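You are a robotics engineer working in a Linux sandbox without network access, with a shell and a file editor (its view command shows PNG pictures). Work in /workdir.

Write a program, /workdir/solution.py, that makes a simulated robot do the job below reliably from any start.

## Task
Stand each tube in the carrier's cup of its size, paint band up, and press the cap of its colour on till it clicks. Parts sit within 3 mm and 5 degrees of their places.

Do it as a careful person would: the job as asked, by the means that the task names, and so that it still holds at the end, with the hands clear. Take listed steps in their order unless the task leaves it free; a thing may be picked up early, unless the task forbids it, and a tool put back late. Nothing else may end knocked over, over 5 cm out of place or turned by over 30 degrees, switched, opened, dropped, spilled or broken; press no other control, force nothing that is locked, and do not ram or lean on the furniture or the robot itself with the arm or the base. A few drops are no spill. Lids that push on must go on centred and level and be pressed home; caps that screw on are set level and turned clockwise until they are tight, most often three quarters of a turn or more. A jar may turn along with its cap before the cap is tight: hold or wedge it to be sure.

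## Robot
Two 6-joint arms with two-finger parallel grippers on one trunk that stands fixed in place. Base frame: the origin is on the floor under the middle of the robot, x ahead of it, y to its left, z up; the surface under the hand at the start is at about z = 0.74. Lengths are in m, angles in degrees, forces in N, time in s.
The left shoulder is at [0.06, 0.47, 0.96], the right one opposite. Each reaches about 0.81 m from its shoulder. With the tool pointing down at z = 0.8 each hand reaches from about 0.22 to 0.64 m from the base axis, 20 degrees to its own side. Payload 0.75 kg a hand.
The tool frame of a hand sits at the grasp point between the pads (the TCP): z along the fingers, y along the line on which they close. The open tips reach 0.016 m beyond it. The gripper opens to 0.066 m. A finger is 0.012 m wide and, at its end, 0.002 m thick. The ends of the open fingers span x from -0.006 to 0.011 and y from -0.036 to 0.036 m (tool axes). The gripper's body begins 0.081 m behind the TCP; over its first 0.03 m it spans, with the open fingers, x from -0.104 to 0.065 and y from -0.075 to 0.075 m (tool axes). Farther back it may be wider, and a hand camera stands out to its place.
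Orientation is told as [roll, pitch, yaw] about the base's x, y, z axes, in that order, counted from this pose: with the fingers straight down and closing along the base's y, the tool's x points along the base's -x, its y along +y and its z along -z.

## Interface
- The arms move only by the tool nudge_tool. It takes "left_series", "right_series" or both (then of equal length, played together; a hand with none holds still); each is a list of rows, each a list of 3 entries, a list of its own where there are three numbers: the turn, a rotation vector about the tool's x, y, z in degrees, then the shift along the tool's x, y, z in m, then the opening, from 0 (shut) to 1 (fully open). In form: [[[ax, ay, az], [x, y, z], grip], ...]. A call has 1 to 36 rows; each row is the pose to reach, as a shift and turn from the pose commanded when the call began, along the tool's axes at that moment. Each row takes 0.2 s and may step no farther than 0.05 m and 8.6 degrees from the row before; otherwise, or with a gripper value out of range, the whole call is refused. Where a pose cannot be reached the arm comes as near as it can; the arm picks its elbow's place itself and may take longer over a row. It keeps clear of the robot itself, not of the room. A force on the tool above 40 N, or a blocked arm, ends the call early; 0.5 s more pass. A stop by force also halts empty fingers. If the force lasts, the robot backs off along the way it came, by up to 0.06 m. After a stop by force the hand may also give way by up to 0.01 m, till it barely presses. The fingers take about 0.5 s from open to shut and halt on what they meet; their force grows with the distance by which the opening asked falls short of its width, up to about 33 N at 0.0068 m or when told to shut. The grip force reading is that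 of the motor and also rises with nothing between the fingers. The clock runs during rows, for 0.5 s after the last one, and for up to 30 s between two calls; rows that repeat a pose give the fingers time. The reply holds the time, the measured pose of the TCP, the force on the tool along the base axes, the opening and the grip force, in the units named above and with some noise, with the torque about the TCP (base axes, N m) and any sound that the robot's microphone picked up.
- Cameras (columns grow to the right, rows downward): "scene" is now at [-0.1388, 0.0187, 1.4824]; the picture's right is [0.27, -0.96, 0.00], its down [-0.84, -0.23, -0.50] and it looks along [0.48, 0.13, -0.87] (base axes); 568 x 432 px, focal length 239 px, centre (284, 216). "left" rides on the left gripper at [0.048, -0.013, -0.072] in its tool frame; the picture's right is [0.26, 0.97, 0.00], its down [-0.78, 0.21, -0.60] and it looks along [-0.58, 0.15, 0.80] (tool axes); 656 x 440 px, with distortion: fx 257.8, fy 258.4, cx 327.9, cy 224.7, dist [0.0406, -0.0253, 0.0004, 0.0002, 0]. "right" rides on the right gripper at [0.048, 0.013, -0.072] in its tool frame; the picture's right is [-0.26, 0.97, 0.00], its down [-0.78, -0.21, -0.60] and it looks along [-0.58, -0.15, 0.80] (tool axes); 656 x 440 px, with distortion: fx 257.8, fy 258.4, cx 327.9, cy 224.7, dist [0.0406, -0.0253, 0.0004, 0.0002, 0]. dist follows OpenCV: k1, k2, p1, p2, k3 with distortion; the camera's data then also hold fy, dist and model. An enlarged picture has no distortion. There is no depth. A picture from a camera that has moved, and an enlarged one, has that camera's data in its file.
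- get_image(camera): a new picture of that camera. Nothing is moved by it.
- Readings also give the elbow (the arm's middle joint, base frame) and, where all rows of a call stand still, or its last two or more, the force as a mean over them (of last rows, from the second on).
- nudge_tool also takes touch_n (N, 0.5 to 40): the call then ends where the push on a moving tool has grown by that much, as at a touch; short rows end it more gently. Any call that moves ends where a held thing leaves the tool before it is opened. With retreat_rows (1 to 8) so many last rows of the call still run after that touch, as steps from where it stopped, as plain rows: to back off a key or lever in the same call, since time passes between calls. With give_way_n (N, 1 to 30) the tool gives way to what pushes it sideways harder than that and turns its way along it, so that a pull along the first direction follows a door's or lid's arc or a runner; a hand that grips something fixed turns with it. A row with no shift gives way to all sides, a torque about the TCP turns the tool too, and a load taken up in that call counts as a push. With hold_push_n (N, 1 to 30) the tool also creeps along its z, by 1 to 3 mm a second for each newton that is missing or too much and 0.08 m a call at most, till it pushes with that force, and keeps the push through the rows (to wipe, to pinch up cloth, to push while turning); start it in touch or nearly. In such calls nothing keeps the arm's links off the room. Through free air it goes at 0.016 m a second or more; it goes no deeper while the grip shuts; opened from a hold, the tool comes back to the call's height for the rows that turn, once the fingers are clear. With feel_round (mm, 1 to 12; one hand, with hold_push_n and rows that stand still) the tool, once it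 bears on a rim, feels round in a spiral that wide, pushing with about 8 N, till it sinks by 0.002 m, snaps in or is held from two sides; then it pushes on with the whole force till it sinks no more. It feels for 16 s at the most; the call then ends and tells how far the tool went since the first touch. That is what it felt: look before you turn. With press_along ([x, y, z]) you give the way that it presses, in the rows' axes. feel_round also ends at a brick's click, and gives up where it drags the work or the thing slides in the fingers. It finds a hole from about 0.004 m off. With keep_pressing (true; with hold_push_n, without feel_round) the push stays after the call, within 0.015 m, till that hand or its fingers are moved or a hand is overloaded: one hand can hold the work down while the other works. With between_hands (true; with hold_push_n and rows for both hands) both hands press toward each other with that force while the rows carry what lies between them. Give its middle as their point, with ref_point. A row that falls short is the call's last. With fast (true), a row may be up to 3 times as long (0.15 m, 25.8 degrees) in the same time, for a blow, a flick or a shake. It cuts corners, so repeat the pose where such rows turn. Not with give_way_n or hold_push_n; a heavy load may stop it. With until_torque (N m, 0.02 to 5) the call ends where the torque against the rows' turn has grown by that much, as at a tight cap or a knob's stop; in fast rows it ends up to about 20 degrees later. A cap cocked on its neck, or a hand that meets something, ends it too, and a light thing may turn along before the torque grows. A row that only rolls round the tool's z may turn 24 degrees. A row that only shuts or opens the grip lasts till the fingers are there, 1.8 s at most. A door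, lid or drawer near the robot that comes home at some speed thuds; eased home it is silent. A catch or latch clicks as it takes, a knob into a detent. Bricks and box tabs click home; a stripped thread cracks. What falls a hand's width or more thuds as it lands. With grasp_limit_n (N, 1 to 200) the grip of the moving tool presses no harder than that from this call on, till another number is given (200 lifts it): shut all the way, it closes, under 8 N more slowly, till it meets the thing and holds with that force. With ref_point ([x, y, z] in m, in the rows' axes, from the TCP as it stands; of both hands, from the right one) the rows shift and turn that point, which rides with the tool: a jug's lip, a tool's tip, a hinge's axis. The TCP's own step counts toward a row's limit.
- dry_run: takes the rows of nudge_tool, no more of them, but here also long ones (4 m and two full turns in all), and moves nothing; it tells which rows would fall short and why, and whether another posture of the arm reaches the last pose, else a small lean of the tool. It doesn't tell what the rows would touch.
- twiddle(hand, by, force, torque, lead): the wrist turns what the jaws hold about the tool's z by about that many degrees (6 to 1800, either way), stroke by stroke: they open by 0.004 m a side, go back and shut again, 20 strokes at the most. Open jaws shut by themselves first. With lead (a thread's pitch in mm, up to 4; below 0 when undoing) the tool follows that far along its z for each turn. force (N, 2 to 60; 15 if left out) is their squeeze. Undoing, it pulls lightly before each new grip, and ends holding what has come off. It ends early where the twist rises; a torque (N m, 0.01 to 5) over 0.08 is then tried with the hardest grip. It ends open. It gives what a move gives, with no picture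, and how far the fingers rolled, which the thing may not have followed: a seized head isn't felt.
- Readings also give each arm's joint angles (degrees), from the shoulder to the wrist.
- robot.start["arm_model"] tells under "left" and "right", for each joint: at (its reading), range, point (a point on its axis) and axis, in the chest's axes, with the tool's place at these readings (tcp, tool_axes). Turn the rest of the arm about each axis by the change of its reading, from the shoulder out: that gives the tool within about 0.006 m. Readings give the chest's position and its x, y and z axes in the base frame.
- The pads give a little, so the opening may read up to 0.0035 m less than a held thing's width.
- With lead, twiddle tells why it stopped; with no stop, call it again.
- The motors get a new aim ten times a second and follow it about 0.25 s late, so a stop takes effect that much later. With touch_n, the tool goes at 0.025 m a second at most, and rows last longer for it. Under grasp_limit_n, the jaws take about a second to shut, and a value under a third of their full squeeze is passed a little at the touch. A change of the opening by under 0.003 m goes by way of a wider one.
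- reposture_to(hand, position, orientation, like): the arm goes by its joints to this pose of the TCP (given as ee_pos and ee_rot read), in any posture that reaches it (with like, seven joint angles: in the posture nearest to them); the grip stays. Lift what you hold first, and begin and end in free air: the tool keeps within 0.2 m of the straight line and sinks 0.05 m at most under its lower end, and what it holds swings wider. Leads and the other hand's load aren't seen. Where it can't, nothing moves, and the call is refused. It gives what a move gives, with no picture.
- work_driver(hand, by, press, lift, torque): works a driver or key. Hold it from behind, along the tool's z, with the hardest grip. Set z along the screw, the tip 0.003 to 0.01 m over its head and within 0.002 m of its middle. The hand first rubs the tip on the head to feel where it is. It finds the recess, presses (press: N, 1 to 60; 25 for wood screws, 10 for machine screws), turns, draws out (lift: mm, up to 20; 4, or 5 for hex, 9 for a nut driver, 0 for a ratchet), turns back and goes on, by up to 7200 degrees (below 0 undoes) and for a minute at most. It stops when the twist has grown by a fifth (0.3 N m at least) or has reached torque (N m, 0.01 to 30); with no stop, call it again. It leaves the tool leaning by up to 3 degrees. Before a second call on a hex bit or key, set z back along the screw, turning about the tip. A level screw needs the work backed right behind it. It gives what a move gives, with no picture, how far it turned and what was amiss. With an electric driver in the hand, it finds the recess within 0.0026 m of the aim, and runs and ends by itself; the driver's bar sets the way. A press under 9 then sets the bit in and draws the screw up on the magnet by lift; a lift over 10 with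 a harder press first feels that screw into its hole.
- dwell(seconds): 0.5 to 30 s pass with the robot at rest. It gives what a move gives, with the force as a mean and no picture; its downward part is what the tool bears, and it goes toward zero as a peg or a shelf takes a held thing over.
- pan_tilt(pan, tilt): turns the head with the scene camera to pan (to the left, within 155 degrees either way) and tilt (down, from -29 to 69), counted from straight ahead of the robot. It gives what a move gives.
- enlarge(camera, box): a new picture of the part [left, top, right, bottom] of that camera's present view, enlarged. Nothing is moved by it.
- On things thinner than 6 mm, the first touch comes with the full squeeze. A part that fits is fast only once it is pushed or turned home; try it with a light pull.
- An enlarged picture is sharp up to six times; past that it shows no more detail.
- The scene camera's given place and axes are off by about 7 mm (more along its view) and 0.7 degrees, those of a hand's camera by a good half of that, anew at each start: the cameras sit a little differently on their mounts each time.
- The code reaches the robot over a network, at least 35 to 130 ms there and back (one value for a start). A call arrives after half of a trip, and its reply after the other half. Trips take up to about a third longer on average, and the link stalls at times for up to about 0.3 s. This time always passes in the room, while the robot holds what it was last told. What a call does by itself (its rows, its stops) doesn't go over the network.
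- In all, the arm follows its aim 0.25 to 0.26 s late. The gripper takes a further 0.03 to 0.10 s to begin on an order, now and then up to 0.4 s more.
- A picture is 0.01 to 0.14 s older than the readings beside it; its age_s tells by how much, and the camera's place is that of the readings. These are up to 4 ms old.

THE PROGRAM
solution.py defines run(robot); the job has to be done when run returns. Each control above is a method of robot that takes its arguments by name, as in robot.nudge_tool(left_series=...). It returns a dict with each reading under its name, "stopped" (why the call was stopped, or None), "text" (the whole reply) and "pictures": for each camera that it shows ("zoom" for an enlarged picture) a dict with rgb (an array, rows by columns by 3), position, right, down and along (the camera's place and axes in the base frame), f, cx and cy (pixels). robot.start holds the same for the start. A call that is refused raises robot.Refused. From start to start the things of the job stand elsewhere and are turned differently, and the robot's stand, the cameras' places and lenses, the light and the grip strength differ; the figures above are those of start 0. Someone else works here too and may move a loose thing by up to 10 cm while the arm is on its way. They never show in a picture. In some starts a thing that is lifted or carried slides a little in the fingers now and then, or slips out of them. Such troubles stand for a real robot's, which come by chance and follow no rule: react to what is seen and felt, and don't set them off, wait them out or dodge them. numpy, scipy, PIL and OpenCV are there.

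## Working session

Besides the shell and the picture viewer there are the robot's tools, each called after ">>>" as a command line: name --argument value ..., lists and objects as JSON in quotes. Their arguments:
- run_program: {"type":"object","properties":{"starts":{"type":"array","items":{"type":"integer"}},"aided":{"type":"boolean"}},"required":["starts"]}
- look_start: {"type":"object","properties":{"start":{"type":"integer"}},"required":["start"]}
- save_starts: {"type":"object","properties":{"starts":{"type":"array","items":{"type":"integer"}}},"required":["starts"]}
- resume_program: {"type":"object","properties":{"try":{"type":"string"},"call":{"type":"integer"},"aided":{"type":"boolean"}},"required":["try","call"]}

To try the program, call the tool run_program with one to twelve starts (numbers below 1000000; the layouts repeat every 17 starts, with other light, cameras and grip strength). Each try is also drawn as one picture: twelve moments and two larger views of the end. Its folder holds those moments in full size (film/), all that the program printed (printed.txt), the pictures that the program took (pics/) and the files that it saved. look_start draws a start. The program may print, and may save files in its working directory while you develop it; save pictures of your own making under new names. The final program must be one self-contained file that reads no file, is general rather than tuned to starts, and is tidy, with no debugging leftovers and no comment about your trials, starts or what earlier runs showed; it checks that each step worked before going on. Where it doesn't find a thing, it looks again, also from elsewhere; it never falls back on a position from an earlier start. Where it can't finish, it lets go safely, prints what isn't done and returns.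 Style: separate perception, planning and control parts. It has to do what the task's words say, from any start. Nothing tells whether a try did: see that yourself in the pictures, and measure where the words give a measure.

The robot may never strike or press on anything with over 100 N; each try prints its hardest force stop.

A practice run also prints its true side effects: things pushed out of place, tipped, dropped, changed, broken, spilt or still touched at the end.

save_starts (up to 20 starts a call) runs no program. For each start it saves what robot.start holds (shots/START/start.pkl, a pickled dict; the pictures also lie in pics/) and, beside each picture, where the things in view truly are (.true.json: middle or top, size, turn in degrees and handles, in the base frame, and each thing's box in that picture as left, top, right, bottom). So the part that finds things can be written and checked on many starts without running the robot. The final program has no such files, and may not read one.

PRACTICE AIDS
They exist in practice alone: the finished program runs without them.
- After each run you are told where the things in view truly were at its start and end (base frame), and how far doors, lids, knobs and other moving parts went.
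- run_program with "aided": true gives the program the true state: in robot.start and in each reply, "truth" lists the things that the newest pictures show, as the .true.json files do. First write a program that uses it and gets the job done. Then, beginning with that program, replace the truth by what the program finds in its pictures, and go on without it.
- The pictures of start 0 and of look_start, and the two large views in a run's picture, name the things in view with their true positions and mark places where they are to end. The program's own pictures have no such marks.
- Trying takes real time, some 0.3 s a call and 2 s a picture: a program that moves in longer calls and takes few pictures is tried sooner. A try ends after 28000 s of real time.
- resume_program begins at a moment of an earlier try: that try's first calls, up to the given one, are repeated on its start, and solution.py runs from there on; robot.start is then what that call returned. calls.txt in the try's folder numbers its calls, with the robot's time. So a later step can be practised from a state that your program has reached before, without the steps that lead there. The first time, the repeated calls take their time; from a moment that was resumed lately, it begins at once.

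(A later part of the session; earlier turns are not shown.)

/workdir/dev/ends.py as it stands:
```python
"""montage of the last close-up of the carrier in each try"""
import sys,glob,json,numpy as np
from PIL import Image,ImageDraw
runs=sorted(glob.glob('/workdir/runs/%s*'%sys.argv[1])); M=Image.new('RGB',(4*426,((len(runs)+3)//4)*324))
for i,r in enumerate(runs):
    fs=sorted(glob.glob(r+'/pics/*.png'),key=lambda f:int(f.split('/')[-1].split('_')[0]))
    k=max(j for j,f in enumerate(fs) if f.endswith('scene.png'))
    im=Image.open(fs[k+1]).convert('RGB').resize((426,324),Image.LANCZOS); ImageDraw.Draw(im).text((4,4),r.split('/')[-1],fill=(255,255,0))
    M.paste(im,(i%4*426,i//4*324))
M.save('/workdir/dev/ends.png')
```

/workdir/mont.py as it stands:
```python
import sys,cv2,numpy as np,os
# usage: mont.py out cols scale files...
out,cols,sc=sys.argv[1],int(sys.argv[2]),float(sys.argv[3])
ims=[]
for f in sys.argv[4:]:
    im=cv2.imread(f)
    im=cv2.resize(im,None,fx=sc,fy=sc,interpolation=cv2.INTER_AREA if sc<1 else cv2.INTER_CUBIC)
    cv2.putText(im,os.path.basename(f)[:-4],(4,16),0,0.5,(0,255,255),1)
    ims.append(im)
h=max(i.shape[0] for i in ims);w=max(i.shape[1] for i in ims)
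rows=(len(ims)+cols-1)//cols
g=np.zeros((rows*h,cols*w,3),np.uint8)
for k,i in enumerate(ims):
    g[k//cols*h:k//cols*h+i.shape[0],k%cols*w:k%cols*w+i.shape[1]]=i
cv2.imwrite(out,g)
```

>>> run_program --starts '[229,230,231,232,233,4242,31415,77777,271828,654321,808080,999999]' --aided false

```text
start 229: the program ran to its end; ended at 705 s after 767 calls; force stops 0; side effects: none; picture: runs/051_start229/film.png
truly, at the start (base frame, m): tube carrier middle [0.566, 0.005, 0.763], turned 157.0 degrees; yellow banded tube middle [0.39, 0.342, 0.766], turned -90.0 degrees; red banded tube middle [0.39, 0.214, 0.77], turned -90.0 degrees; blue banded tube middle [0.39, 0.406, 0.773], turned -90.0 degrees; green banded tube middle [0.39, 0.278, 0.777], turned -90.0 degrees; end cap middle [0.494, -0.139, 0.75], turned -143.0 degrees; end cap middle [0.271, -0.12, 0.75], turned -142.0 degrees; end cap middle [0.371, -0.087, 0.75], turned 62.0 degrees; end cap middle [0.313, 0.025, 0.75], turned 60.0 degrees
truly, at the end (base frame, m): tube carrier middle [0.566, 0.005, 0.763], turned 157.0 degrees; yellow banded tube middle [0.661, -0.042, 0.813], turned -34.0 degrees; red banded tube middle [0.6, -0.017, 0.813], turned -154.0 degrees; blue banded tube middle [0.536, 0.012, 0.813], turned 60.0 degrees; green banded tube middle [0.467, 0.041, 0.813], turned -135.0 degrees; end cap middle [0.661, -0.042, 0.871], turned 143.0 degrees; end cap middle [0.6, -0.017, 0.871], turned 115.0 degrees; end cap middle [0.536, 0.012, 0.871], turned 78.0 degrees; end cap middle [0.467, 0.041, 0.871], turned -14.0 degrees
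Setback: the left arm was stopped: stopped (left hand): the held thing left the tool; the commanded pose is now the measured one
All tubes stand and all caps clicked.

start 230: the program ran to its end; ended at 629 s after 736 calls; force stops 0; side effects: none; picture: runs/051_start230/film.png
truly, at the start (base frame, m): tube carrier middle [0.51, -0.03, 0.763], turned -111.0 degrees; yellow banded tube middle [0.39, 0.342, 0.766], turned -90.0 degrees; red banded tube middle [0.39, 0.214, 0.77], turned -90.0 degrees; blue banded tube middle [0.39, 0.406, 0.773], turned -90.0 degrees; green banded tube middle [0.39, 0.278, 0.777], turned -90.0 degrees; end cap middle [0.646, -0.181, 0.75], turned 48.0 degrees; end cap middle [0.314, -0.206, 0.75], turned -135.0 degrees; end cap middle [0.45, -0.289, 0.75], turned -3.0 degrees; end cap middle [0.309, -0.029, 0.75], turned -15.0 degrees
truly, at the end (base frame, m): tube carrier middle [0.51, -0.03, 0.763], turned -111.0 degrees; yellow banded tube middle [0.552, 0.066, 0.813], turned 47.0 degrees; red banded tube middle [0.529, 0.005, 0.813], turned -131.0 degrees; blue banded tube middle [0.504, -0.06, 0.813], turned -111.0 degrees; green banded tube middle [0.478, -0.13, 0.813], turned -122.0 degrees; end cap middle [0.552, 0.066, 0.871], turned 109.0 degrees; end cap middle [0.529, 0.005, 0.871], turned 14.0 degrees; end cap middle [0.504, -0.06, 0.871], turned 166.0 degrees; end cap middle [0.478, -0.13, 0.871], turned 54.0 degrees
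All tubes stand and all caps clicked.

start 231: the program ran to its end; ended at 745 s after 785 calls; force stops 0; side effects: none; picture: runs/051_start231/film.png
truly, at the start (base frame, m): tube carrier middle [0.593, 0.089, 0.763], turned -123.0 degrees; yellow banded tube middle [0.39, 0.392, 0.766], turned -90.0 degrees; red banded tube middle [0.39, 0.264, 0.77], turned -90.0 degrees; blue banded tube middle [0.39, 0.456, 0.773], turned -90.0 degrees; green banded tube middle [0.39, 0.328, 0.777], turned -90.0 degrees; end cap middle [0.537, -0.099, 0.75], turned 8.0 degrees; end cap middle [0.594, -0.121, 0.75], turned 144.0 degrees; end cap middle [0.302, -0.261, 0.75], turned -74.0 degrees; end cap middle [0.424, -0.139, 0.75], turned -101.0 degrees
truly, at the end (base frame, m): tube carrier middle [0.594, 0.09, 0.763], turned -123.0 degrees; yellow banded tube middle [0.655, 0.175, 0.813], turned 55.0 degrees; red banded tube middle [0.62, 0.12, 0.813], turned -125.0 degrees; blue banded tube middle [0.582, 0.061, 0.813], turned -132.0 degrees; green banded tube middle [0.542, -0.002, 0.813], turned -112.0 degrees; end cap middle [0.655, 0.175, 0.871], turned -7.0 degrees; end cap middle [0.62, 0.12, 0.871], turned 112.0 degrees; end cap middle [0.582, 0.061, 0.871], turned 76.0 degrees; end cap middle [0.542, -0.002, 0.871], turned 167.0 degrees
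All tubes stand and all caps clicked.

start 232: the program ran to its end; ended at 705 s after 815 calls; force stops 0; side effects: none; picture: runs/051_start232/film.png
truly, at the start (base frame, m): tube carrier middle [0.643, -0.16, 0.763], turned -179.0 degrees; yellow banded tube middle [0.44, 0.392, 0.766], turned -90.0 degrees; red banded tube middle [0.44, 0.264, 0.77], turned -90.0 degrees; blue banded tube middle [0.44, 0.456, 0.773], turned -90.0 degrees; green banded tube middle [0.44, 0.328, 0.777], turned -90.0 degrees; end cap middle [0.484, -0.032, 0.75], turned -176.0 degrees; end cap middle [0.479, -0.32, 0.75], turned -9.0 degrees; end cap middle [0.321, -0.075, 0.75], turned -63.0 degrees; end cap middle [0.301, -0.254, 0.75], turned 77.0 degrees
truly, at the end (base frame, m): tube carrier middle [0.643, -0.159, 0.763], turned -179.0 degrees; yellow banded tube middle [0.748, -0.164, 0.813], turned -36.0 degrees; red banded tube middle [0.683, -0.165, 0.813], turned 154.0 degrees; blue banded tube middle [0.613, -0.166, 0.813], turned 140.0 degrees; green banded tube middle [0.538, -0.167, 0.813], turned 140.0 degrees; end cap middle [0.748, -0.164, 0.871], turned 134.0 degrees; end cap middle [0.683, -0.165, 0.871], turned 1.0 degrees; end cap middle [0.613, -0.166, 0.871], turned 27.0 degrees; end cap middle [0.538, -0.167, 0.871], turned -82.0 degrees
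All tubes stand and all caps clicked.

start 233: the program ran to its end; ended at 649 s after 716 calls; force stops 0; side effects: none; picture: runs/051_start233/film.png
truly, at the start (base frame, m): tube carrier middle [0.432, 0.05, 0.763], turned 92.0 degrees; yellow banded tube middle [0.34, 0.392, 0.766], turned -90.0 degrees; red banded tube middle [0.34, 0.264, 0.77], turned -90.0 degrees; blue banded tube middle [0.34, 0.456, 0.773], turned -90.0 degrees; green banded tube middle [0.34, 0.328, 0.777], turned -90.0 degrees; end cap middle [0.281, 0.072, 0.75], turned -172.0 degrees; end cap middle [0.283, -0.292, 0.75], turned -112.0 degrees; end cap middle [0.275, -0.197, 0.75], turned 80.0 degrees; end cap middle [0.347, -0.355, 0.75], turned 116.0 degrees
truly, at the end (base frame, m): tube carrier middle [0.433, 0.05, 0.763], turned 92.0 degrees; yellow banded tube middle [0.431, -0.055, 0.813], turned 79.0 degrees; red banded tube middle [0.428, 0.01, 0.813], turned -138.0 degrees; blue banded tube middle [0.425, 0.08, 0.813], turned -136.0 degrees; green banded tube middle [0.422, 0.155, 0.813], turned -128.0 degrees; end cap middle [0.431, -0.055, 0.871], turned 121.0 degrees; end cap middle [0.428, 0.01, 0.871], turned 51.0 degrees; end cap middle [0.425, 0.08, 0.871], turned -37.0 degrees; end cap middle [0.422, 0.155, 0.871], turned 166.0 degrees
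All tubes stand and all caps clicked.

start 4242: the program ran to its end; ended at 625 s after 720 calls; force stops 0; side effects: none; picture: runs/051_start4242/film.png
truly, at the start (base frame, m): tube carrier middle [0.51, -0.03, 0.763], turned -111.0 degrees; yellow banded tube middle [0.39, 0.342, 0.766], turned -90.0 degrees; red banded tube middle [0.39, 0.214, 0.77], turned -90.0 degrees; blue banded tube middle [0.39, 0.406, 0.773], turned -90.0 degrees; green banded tube middle [0.39, 0.278, 0.777], turned -90.0 degrees; end cap middle [0.646, -0.18, 0.75], turned 48.0 degrees; end cap middle [0.314, -0.206, 0.75], turned -135.0 degrees; end cap middle [0.45, -0.289, 0.75], turned -3.0 degrees; end cap middle [0.309, -0.029, 0.75], turned -15.0 degrees
truly, at the end (base frame, m): tube carrier middle [0.51, -0.03, 0.763], turned -111.0 degrees; yellow banded tube middle [0.552, 0.066, 0.813], turned 47.0 degrees; red banded tube middle [0.529, 0.005, 0.813], turned -132.0 degrees; blue banded tube middle [0.505, -0.06, 0.813], turned -112.0 degrees; green banded tube middle [0.478, -0.13, 0.813], turned -122.0 degrees; end cap middle [0.552, 0.066, 0.871], turned 108.0 degrees; end cap middle [0.529, 0.005, 0.871], turned 14.0 degrees; end cap middle [0.505, -0.06, 0.871], turned 166.0 degrees; end cap middle [0.478, -0.13, 0.871], turned 54.0 degrees
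All tubes stand and all caps clicked.

start 31415: the program ran to its end; ended at 718 s after 797 calls; force stops 0; side effects: none; picture: runs/051_start31415/film.png
truly, at the start (base frame, m): tube carrier middle [0.601, -0.111, 0.763], turned 142.0 degrees; yellow banded tube middle [0.44, 0.242, 0.766], turned -90.0 degrees; red banded tube middle [0.44, 0.114, 0.77], turned -90.0 degrees; blue banded tube middle [0.44, 0.306, 0.773], turned -90.0 degrees; green banded tube middle [0.44, 0.178, 0.777], turned -90.0 degrees; end cap middle [0.415, -0.404, 0.75], turned -38.0 degrees; end cap middle [0.457, -0.327, 0.75], turned -70.0 degrees; end cap middle [0.414, -0.178, 0.75], turned -160.0 degrees; end cap middle [0.373, 0.006, 0.75], turned 9.0 degrees
truly, at the end (base frame, m): tube carrier middle [0.602, -0.111, 0.763], turned 142.0 degrees; yellow banded tube middle [0.681, -0.18, 0.813], turned -25.0 degrees; red banded tube middle [0.629, -0.141, 0.813], turned 144.0 degrees; blue banded tube middle [0.574, -0.097, 0.813], turned 152.0 degrees; green banded tube middle [0.515, -0.052, 0.813], turned -158.0 degrees; end cap middle [0.681, -0.18, 0.871], turned -47.0 degrees; end cap middle [0.629, -0.141, 0.871], turned 73.0 degrees; end cap middle [0.574, -0.097, 0.871], turned -48.0 degrees; end cap middle [0.515, -0.052, 0.871], turned 19.0 degrees
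All tubes stand and all caps clicked.

start 77777: the program ran to its end; ended at 688 s after 767 calls; force stops 0; side effects: none; picture: runs/051_start77777/film.png
truly, at the start (base frame, m): tube carrier middle [0.548, 0.013, 0.763], turned -176.0 degrees; yellow banded tube middle [0.34, 0.342, 0.766], turned -90.0 degrees; red banded tube middle [0.34, 0.214, 0.77], turned -90.0 degrees; blue banded tube middle [0.34, 0.406, 0.773], turned -90.0 degrees; green banded tube middle [0.34, 0.278, 0.777], turned -90.0 degrees; end cap middle [0.345, -0.178, 0.75], turned 99.0 degrees; end cap middle [0.342, -0.117, 0.75], turned -44.0 degrees; end cap middle [0.29, -0.419, 0.75], turned 140.0 degrees; end cap middle [0.363, -0.292, 0.75], turned 124.0 degrees
truly, at the end (base frame, m): tube carrier middle [0.548, 0.014, 0.763], turned -176.0 degrees; yellow banded tube middle [0.653, 0.016, 0.813], turned 44.0 degrees; red banded tube middle [0.588, 0.01, 0.813], turned -146.0 degrees; blue banded tube middle [0.518, 0.005, 0.813], turned -135.0 degrees; green banded tube middle [0.444, 0.0, 0.813], turned -136.0 degrees; end cap middle [0.653, 0.016, 0.871], turned -95.0 degrees; end cap middle [0.588, 0.01, 0.871], turned -55.0 degrees; end cap middle [0.518, 0.005, 0.871], turned -65.0 degrees; end cap middle [0.444, 0.0, 0.871], turned -11.0 degrees
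All tubes stand and all caps clicked.

start 271828: the program ran to its end; ended at 752 s after 848 calls; force stops 0; side effects: none; picture: runs/051_start271828/film.png
truly, at the start (base frame, m): tube carrier middle [0.571, 0.064, 0.763], turned -124.0 degrees; yellow banded tube middle [0.49, 0.392, 0.766], turned -90.0 degrees; red banded tube middle [0.49, 0.264, 0.77], turned -90.0 degrees; blue banded tube middle [0.49, 0.456, 0.773], turned -90.0 degrees; green banded tube middle [0.49, 0.328, 0.777], turned -90.0 degrees; end cap middle [0.57, -0.153, 0.75], turned -156.0 degrees; end cap middle [0.493, -0.247, 0.75], turned -53.0 degrees; end cap middle [0.39, -0.043, 0.75], turned 8.0 degrees; end cap middle [0.49, -0.416, 0.75], turned -137.0 degrees
truly, at the end (base frame, m): tube carrier middle [0.571, 0.064, 0.763], turned -124.0 degrees; yellow banded tube middle [0.635, 0.147, 0.813], turned 59.0 degrees; red banded tube middle [0.598, 0.094, 0.813], turned -125.0 degrees; blue banded tube middle [0.559, 0.036, 0.813], turned -122.0 degrees; green banded tube middle [0.517, -0.026, 0.813], turned -115.0 degrees; end cap middle [0.635, 0.147, 0.871], turned 160.0 degrees; end cap middle [0.598, 0.094, 0.871], turned 22.0 degrees; end cap middle [0.559, 0.036, 0.871], turned 61.0 degrees; end cap middle [0.517, -0.026, 0.871], turned 57.0 degrees
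Setback: the blue tube isn't seen where it was
All tubes stand and all caps clicked.

start 654321: the program ran to its end; ended at 865 s after 911 calls; force stops 0; side effects: none; picture: runs/051_start654321/film.png
truly, at the start (base frame, m): tube carrier middle [0.566, 0.005, 0.763], turned 157.0 degrees; yellow banded tube middle [0.39, 0.342, 0.766], turned -90.0 degrees; red banded tube middle [0.39, 0.214, 0.77], turned -90.0 degrees; blue banded tube middle [0.39, 0.406, 0.773], turned -90.0 degrees; green banded tube middle [0.39, 0.278, 0.777], turned -90.0 degrees; end cap middle [0.494, -0.139, 0.75], turned -143.0 degrees; end cap middle [0.271, -0.12, 0.75], turned -142.0 degrees; end cap middle [0.371, -0.087, 0.75], turned 62.0 degrees; end cap middle [0.313, 0.025, 0.75], turned 60.0 degrees
truly, at the end (base frame, m): tube carrier middle [0.567, 0.005, 0.763], turned 157.0 degrees; yellow banded tube middle [0.662, -0.041, 0.813], turned -37.0 degrees; red banded tube middle [0.601, -0.017, 0.813], turned -155.0 degrees; blue banded tube middle [0.537, 0.012, 0.813], turned -165.0 degrees; green banded tube middle [0.468, 0.041, 0.813], turned -135.0 degrees; end cap middle [0.662, -0.041, 0.871], turned 146.0 degrees; end cap middle [0.601, -0.017, 0.871], turned 114.0 degrees; end cap middle [0.537, 0.012, 0.871], turned 49.0 degrees; end cap middle [0.468, 0.041, 0.871], turned -14.0 degrees
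Setback: the yellow cap isn't seen where it was
Setback: the yellow cap isn't seen where it was
Setback: the yellow cap isn't seen where it was
Setback: the yellow cap isn't seen where it was
Setback: the yellow cap isn't seen where it was
Setback: the yellow cap isn't seen where it was
All tubes stand and all caps clicked.

start 808080: the program ran to its end; ended at 698 s after 797 calls; force stops 0; side effects: none; picture: runs/051_start808080/film.png
truly, at the start (base frame, m): tube carrier middle [0.548, 0.013, 0.763], turned -176.0 degrees; yellow banded tube middle [0.34, 0.342, 0.766], turned -90.0 degrees; red banded tube middle [0.34, 0.214, 0.77], turned -90.0 degrees; blue banded tube middle [0.34, 0.406, 0.773], turned -90.0 degrees; green banded tube middle [0.34, 0.278, 0.777], turned -90.0 degrees; end cap middle [0.345, -0.178, 0.75], turned 99.0 degrees; end cap middle [0.342, -0.117, 0.75], turned -44.0 degrees; end cap middle [0.291, -0.419, 0.75], turned 140.0 degrees; end cap middle [0.363, -0.292, 0.75], turned 124.0 degrees
truly, at the end (base frame, m): tube carrier middle [0.548, 0.014, 0.763], turned -176.0 degrees; yellow banded tube middle [0.653, 0.016, 0.813], turned 51.0 degrees; red banded tube middle [0.588, 0.01, 0.813], turned -148.0 degrees; blue banded tube middle [0.518, 0.005, 0.813], turned -135.0 degrees; green banded tube middle [0.443, 0.0, 0.813], turned -136.0 degrees; end cap middle [0.653, 0.016, 0.871], turned -94.0 degrees; end cap middle [0.588, 0.01, 0.871], turned -50.0 degrees; end cap middle [0.518, 0.005, 0.871], turned -65.0 degrees; end cap middle [0.443, 0.0, 0.871], turned -11.0 degrees
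All tubes stand and all caps clicked.

start 999999: the program ran to its end; ended at 625 s after 735 calls; force stops 0; side effects: none; picture: runs/051_start999999/film.png
truly, at the start (base frame, m): tube carrier middle [0.566, 0.005, 0.763], turned 157.0 degrees; yellow banded tube middle [0.39, 0.342, 0.766], turned -90.0 degrees; red banded tube middle [0.39, 0.214, 0.77], turned -90.0 degrees; blue banded tube middle [0.39, 0.406, 0.773], turned -90.0 degrees; green banded tube middle [0.39, 0.278, 0.777], turned -90.0 degrees; end cap middle [0.494, -0.139, 0.75], turned -143.0 degrees; end cap middle [0.271, -0.12, 0.75], turned -142.0 degrees; end cap middle [0.371, -0.087, 0.75], turned 62.0 degrees; end cap middle [0.313, 0.025, 0.75], turned 60.0 degrees
truly, at the end (base frame, m): tube carrier middle [0.567, 0.005, 0.763], turned 157.0 degrees; yellow banded tube middle [0.661, -0.042, 0.813], turned -14.0 degrees; red banded tube middle [0.601, -0.017, 0.813], turned -153.0 degrees; blue banded tube middle [0.536, 0.011, 0.813], turned -165.0 degrees; green banded tube middle [0.467, 0.041, 0.813], turned -136.0 degrees; end cap middle [0.661, -0.042, 0.871], turned 142.0 degrees; end cap middle [0.601, -0.017, 0.871], turned 74.0 degrees; end cap middle [0.536, 0.011, 0.871], turned 49.0 degrees; end cap middle [0.467, 0.041, 0.871], turned -11.0 degrees
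All tubes stand and all caps clicked.
```

```bash
cd /workdir/runs/051_start654321; grep -n pan_tilt calls.txt; ls pics | grep -v json | wc -l; ls pics | grep png | sed -n 1,400p | tr '\n' ' '; cd /workdir/dev; python3 ends.py 051; cat mont.py
```

```text
8:8 9.8 s pan_tilt
340:340 332.5 s pan_tilt
359:359 352.9 s pan_tilt
384:384 381.3 s pan_tilt
841:841 792.8 s pan_tilt
856:856 808.3 s pan_tilt
877:877 831.5 s pan_tilt
906:906 863.0 s pan_tilt
264
000_left.png 000_right.png 000_scene.png 012_scene.png 013_zoom.png 014_zoom.png 015_zoom.png 016_zoom.png 017_zoom.png 018_zoom.png 019_zoom.png 020_zoom.png 021_zoom.png 022_zoom.png 024_zoom.png 025_zoom.png 026_zoom.png 027_zoom.png 028_zoom.png 029_zoom.png 031_zoom.png 037_left.png 042_left.png 053_left.png 067_left.png 078_left.png 086_right.png 091_right.png 100_right.png 113_right.png 124_right.png 141_left.png 144_left.png 147_left.png 154_left.png 166_left.png 177_right.png 180_right.png 184_right.png 192_right.png 208_right.png 209_zoom.png 210_zoom.png 214_right.png 215_zoom.png 216_zoom.png 221_right.png 222_zoom.png 223_zoom.png 226_right.png 227_zoom.png 228_zoom.png 233_right.png 234_zoom.png 235_zoom.png 241_right.png 242_zoom.png 258_right.png 262_right.png 265_right.png 271_right.png 287_right.png 288_zoom.png 289_zoom.png 294_right.png 295_zoom.png 296_zoom.png 306_right.png 307_zoom.png 308_zoom.png 312_right.png 313_zoom.png 314_zoom.png 317_right.png 318_zoom.png 319_zoom.png 323_right.png 324_zoom.png 325_zoom.png 333_right.png 334_zoom.png 335_zoom.png 339_right.png 340_zoom.png 341_zoom.png 344_right.png 345_zoom.png 346_zoom.png 349_right.png 350_zoom.png 351_zoom.png 361_right.png 362_zoom.png 375_right.png 382_scene.png 383_zoom.png 384_zoom.png 385_zoom.png 386_zoom.png 387_zoom.png 388_zoom.png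 394_right.png 402_scene.png 403_zoom.png 404_zoom.png 405_zoom.png 406_zoom.png 407_zoom.png 408_zoom.png 417_right.png 428_scene.png 429_zoom.png 430_zoom.png 431_zoom.png 432_zoom.png 433_zoom.png 434_zoom.png 440_left.png 443_left.png 446_left.png 453_left.png 466_left.png 467_zoom.png 468_zoom.png 475_left.png 476_zoom.png 477_zoom.png 484_left.png 485_zoom.png 486_zoom.png 489_left.png 490_zoom.png 491_zoom.png 496_left.png 497_zoom.png 498_zoom.png 503_left.png 504_zoom.png 515_right.png 518_right.png 521_right.png 527_right.png 543_right.png 544_zoom.png 545_zoom.png 549_right.png 550_zoom.png 551_zoom.png 562_right.png 563_zoom.png 564_zoom.png 567_right.png 568_zoom.png 569_zoom.png 572_right.png 573_zoom.png 574_zoom.png 577_right.png 578_zoom.png 579_zoom.png 586_right.png 587_zoom.png 602_left.png 605_left.png 608_left.png 614_left.png 626_left.png 627_zoom.png 628_zoom.png 634_left.png 635_zoom.png 636_zoom.png 643_left.png 644_zoom.png 645_zoom.png 648_left.png 649_zoom.png 650_zoom.png 655_left.png 656_zoom.png 657_zoom.png 663_left.png 664_zoom.png 675_left.png 678_left.png 681_left.png 687_left.png 700_left.png 701_zoom.png 702_zoom.png 706_left.png 707_zoom.png 708_zoom.png 712_left.png 713_zoom.png 714_zoom.png 717_left.png 718_zoom.png 719_zoom.png 722_left.png 723_zoom.png 724_zoom.png 731_left.png 732_zoom.png 745_left.png 748_left.png 751_left.png 757_left.png 768_left.png 769_zoom.png 770_zoom.png 776_left.png 777_zoom.png 778_zoom.png 782_left.png 783_zoom.png 784_zoom.png 787_left.png 788_zoom.png 789_zoom.png 794_left.png 795_zoom.png 796_zoom.png 801_left.png 802_zoom.png 816_left.png 819_left.png 822_left.png 828_left.png 840_left.png 841_zoom.png 842_zoom.png 846_left.png 847_zoom.png 848_zoom.png 852_left.png 853_zoom.png 854_zoom.png 857_left.png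 858_zoom.png 859_zoom.png 863_left.png 864_zoom.png 865_zoom.png 872_left.png 873_zoom.png 888_right.png 899_scene.png 900_zoom.png 901_zoom.png 907_right.png 914_scene.png 915_zoom.png 916_zoom.png 925_right.png 935_scene.png 936_zoom.png 937_zoom.png 944_right.png 947_right.png 950_right.png 964_scene.png 965_zoom.png 966_zoom.png import sys,glob
from PIL import Image,ImageDraw
run=sys.argv[1]; ns=sys.argv[2:]
M=Image.new('RGB',(3*560,((len(ns)+2)//3)*390))
for i,n in enumerate(ns):
    f=glob.glob('/workdir/runs/%s/%s'%(run,'pics/%03d_*.png'%int(n) if n[0]!='o' else 'ov/%03d_*.jpg'%int(n[1:])))[0]
    im=Image.open(f).convert('RGB'); im=im.resize((560,int(560*im.height/im.width)),Image.LANCZOS); ImageDraw.Draw(im).text((4,4),f.split('/')[-1],fill=(255,255,0)); M.paste(im,(i%3*560,i//3*390))
M.save('/workdir/dev/m.png')
```

View /workdir/dev/ends.png

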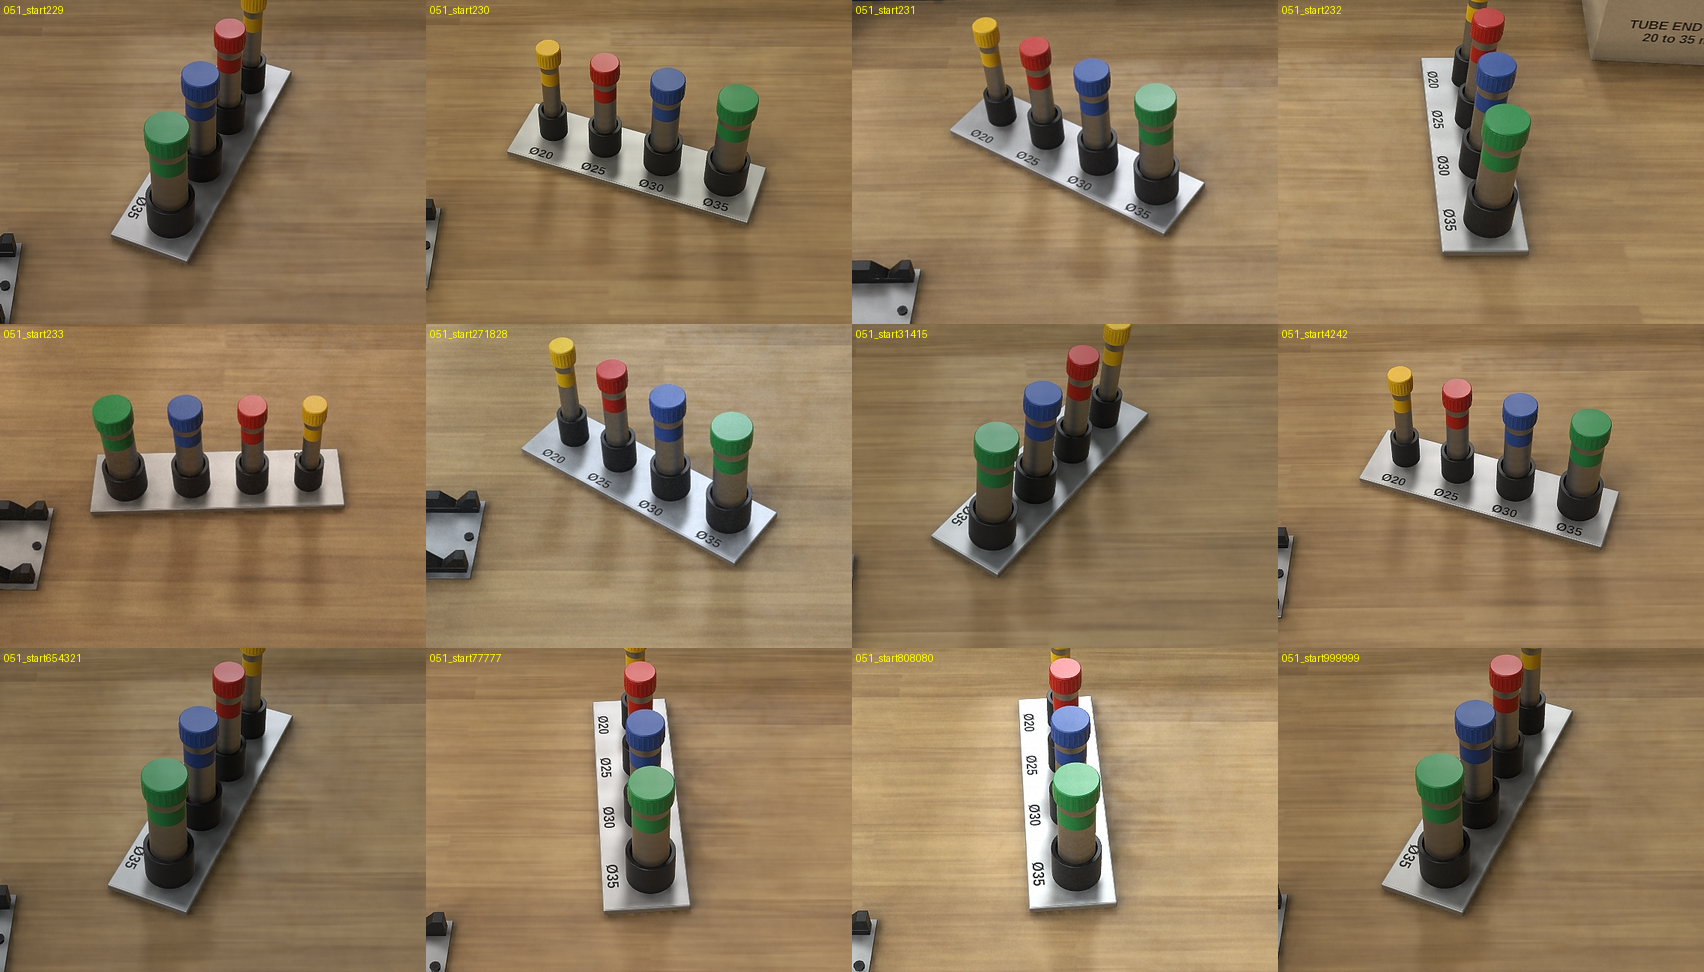

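```bash
cd /workdir/dev; python3 mont.py 051_start654321 323 333 344 349 361 375 394 417 888 907 925 950; sed -n 280,345p ../runs/051_start654321/calls.txt | tr '\n' ';'
```

```text
280 278.9 s get_image;281 279.1 s enlarge;282 279.5 s enlarge;283 280.6 s reposture_to;284 281.5 s reposture_to;285 282.9 s dwell;286 283.1 s get_image;287 283.3 s enlarge;288 283.5 s enlarge;289 284.4 s reposture_to;290 285.3 s reposture_to;291 286.8 s dwell;292 287.7 s reposture_to;293 288.6 s reposture_to;294 290.0 s dwell;295 290.1 s get_image;296 290.3 s enlarge;297 290.5 s enlarge;298 291.5 s reposture_to;299 292.4 s reposture_to;300 293.8 s dwell;301 293.9 s get_image;302 294.1 s enlarge;303 294.3 s enlarge;304 295.2 s reposture_to;305 296.7 s dwell;306 296.8 s get_image;307 297.0 s enlarge;308 297.2 s enlarge;309 298.1 s reposture_to;310 299.5 s dwell;311 299.7 s get_image;312 299.9 s enlarge;313 300.0 s enlarge;314 302.3 s nudge_tool;315 304.6 s nudge_tool;316 306.8 s nudge_tool;317 307.7 s reposture_to;318 309.1 s nudge_tool;319 310.1 s reposture_to;320 311.0 s reposture_to;321 312.4 s dwell;322 312.5 s get_image;323 312.7 s enlarge;324 313.9 s reposture_to;325 315.1 s reposture_to;326 316.2 s reposture_to;327 317.3 s reposture_to;328 318.4 s reposture_to;329 319.5 s reposture_to;330 320.9 s nudge_tool;331 322.1 s reposture_to;332 323.2 s reposture_to;333 324.4 s reposture_to;334 325.8 s dwell;335 325.9 s get_image;336 327.4 s nudge_tool;337 328.7 s reposture_to;338 330.0 s reposture_to;339 331.3 s reposture_to;340 332.5 s pan_tilt;341 333.9 s dwell;342 334.0 s get_image;343 334.2 s enlarge;344 334.4 s enlarge;345 334.6 s enlarge;
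```

View /workdir/dev/m.png

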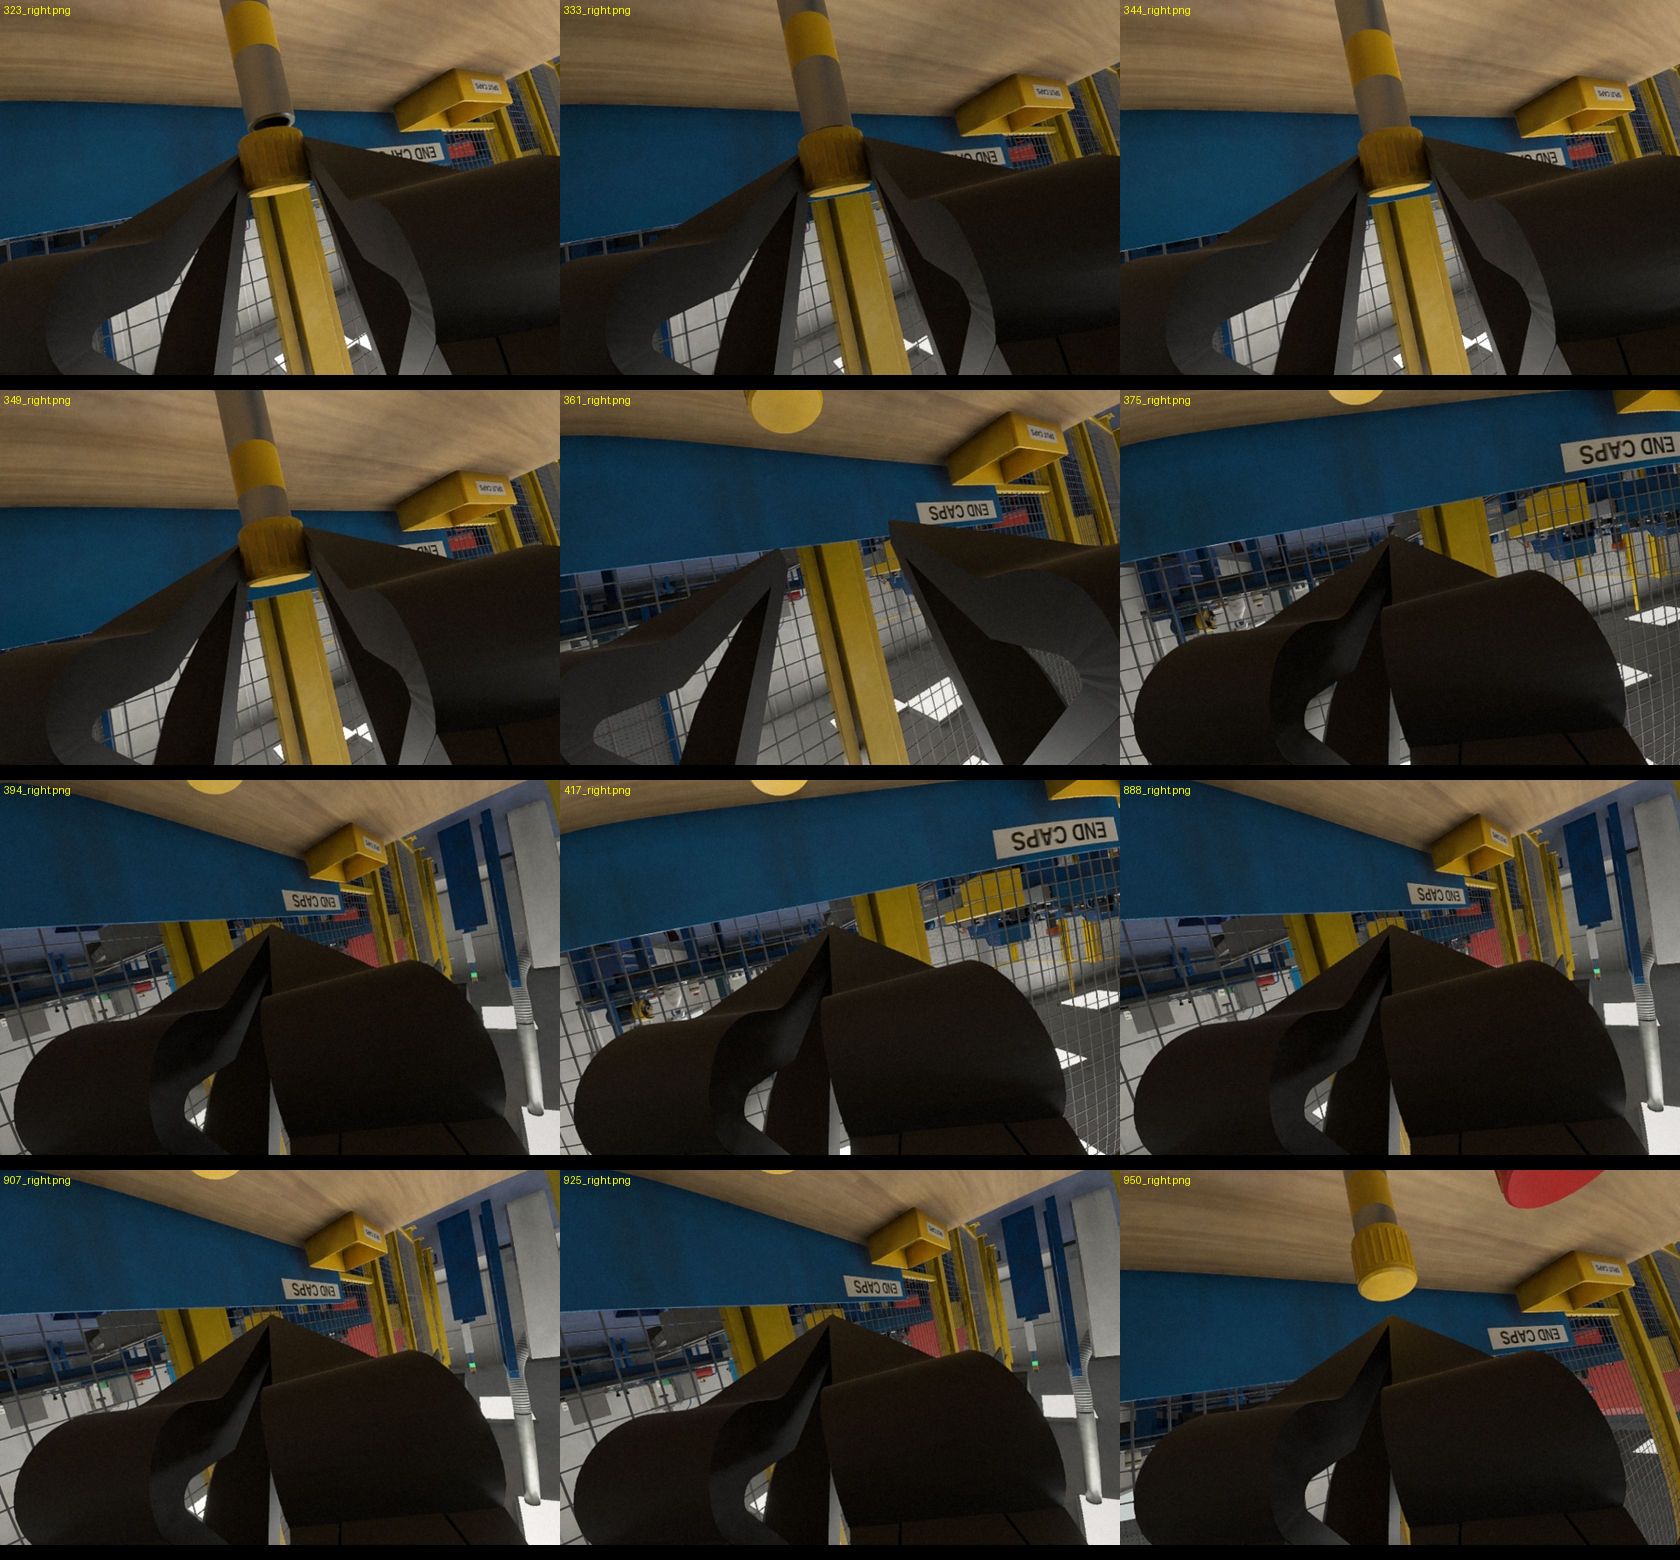

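```bash
cd /workdir/dev; cat ed.py; echo; cat fake.py; echo ----; cat dbg2.py | head -60; grep -n "keep_track" src/*.py dbg*.py drop*.py far.py
```

```text
def sub(p,*pairs):
    p='/workdir/dev/'+p
    s=open(p).read()
    for a,b in pairs:
        assert s.count(a)==1,(p,a,s.count(a))
        s=s.replace(a,b)
    open(p,'w').write(s)
def between(p,a,b,new):
    p='/workdir/dev/'+p
    s=open(p).read(); assert s.count(a)==1,(a,s.count(a)); i=s.index(a); j=s.index(b,i) if b else len(s)
    open(p,'w').write(s[:i]+new+s[j:])


# practice only: spoil the belief of how a part sits in the hand; let some searches fail
FAKE = dict(seen=[], blind=0)
def _fresh(self, r, robot): FAKE.update(seen=[], blind=0)
wrap(Job, '__init__', after=_fresh)
def _spoil(self, r, part, stance):
    if part.name in FAKE['seen']: return
    FAKE['seen'].append(part.name); k = len(FAKE['seen']); b = self.belief; side = stance.side
    pads = pose_of((PAD_X, 0, 0.005))
    if k in (1, 5):
        swing = pads @ pose_of(axes=rotation(0, (25 if k == 1 else -20) * DEG, 0)) @ inverse(pads)
        b.local[part] = swing @ b.local[part] @ pose_of((0.035 if k == 1 else -0.03) * UP)
        say('   ## SPOILT', part.name); self.look_at_load(side, part)
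    if k in (2, 3):
        FAKE['blind'] = 2; say('   ## BLIND', part.name); self.eyes.miss(part)
wrap(Skills, 'pick', after=_spoil)
_search_hand = Survey.search_hand
def _maybe(self, side, part):
    if FAKE['blind']: FAKE['blind'] -= 1
    else: _search_hand(self, side, part)
    say('   search_hand', self.camera, part.name, part not in self.eyes.missed, err(self.belief, part))
Survey.search_hand = _maybe
----
src/d_eyes.py:171:    def keep_track(self, camera, part):
src/g_skills.py:102:                self.eyes.keep_track(side, part)
```

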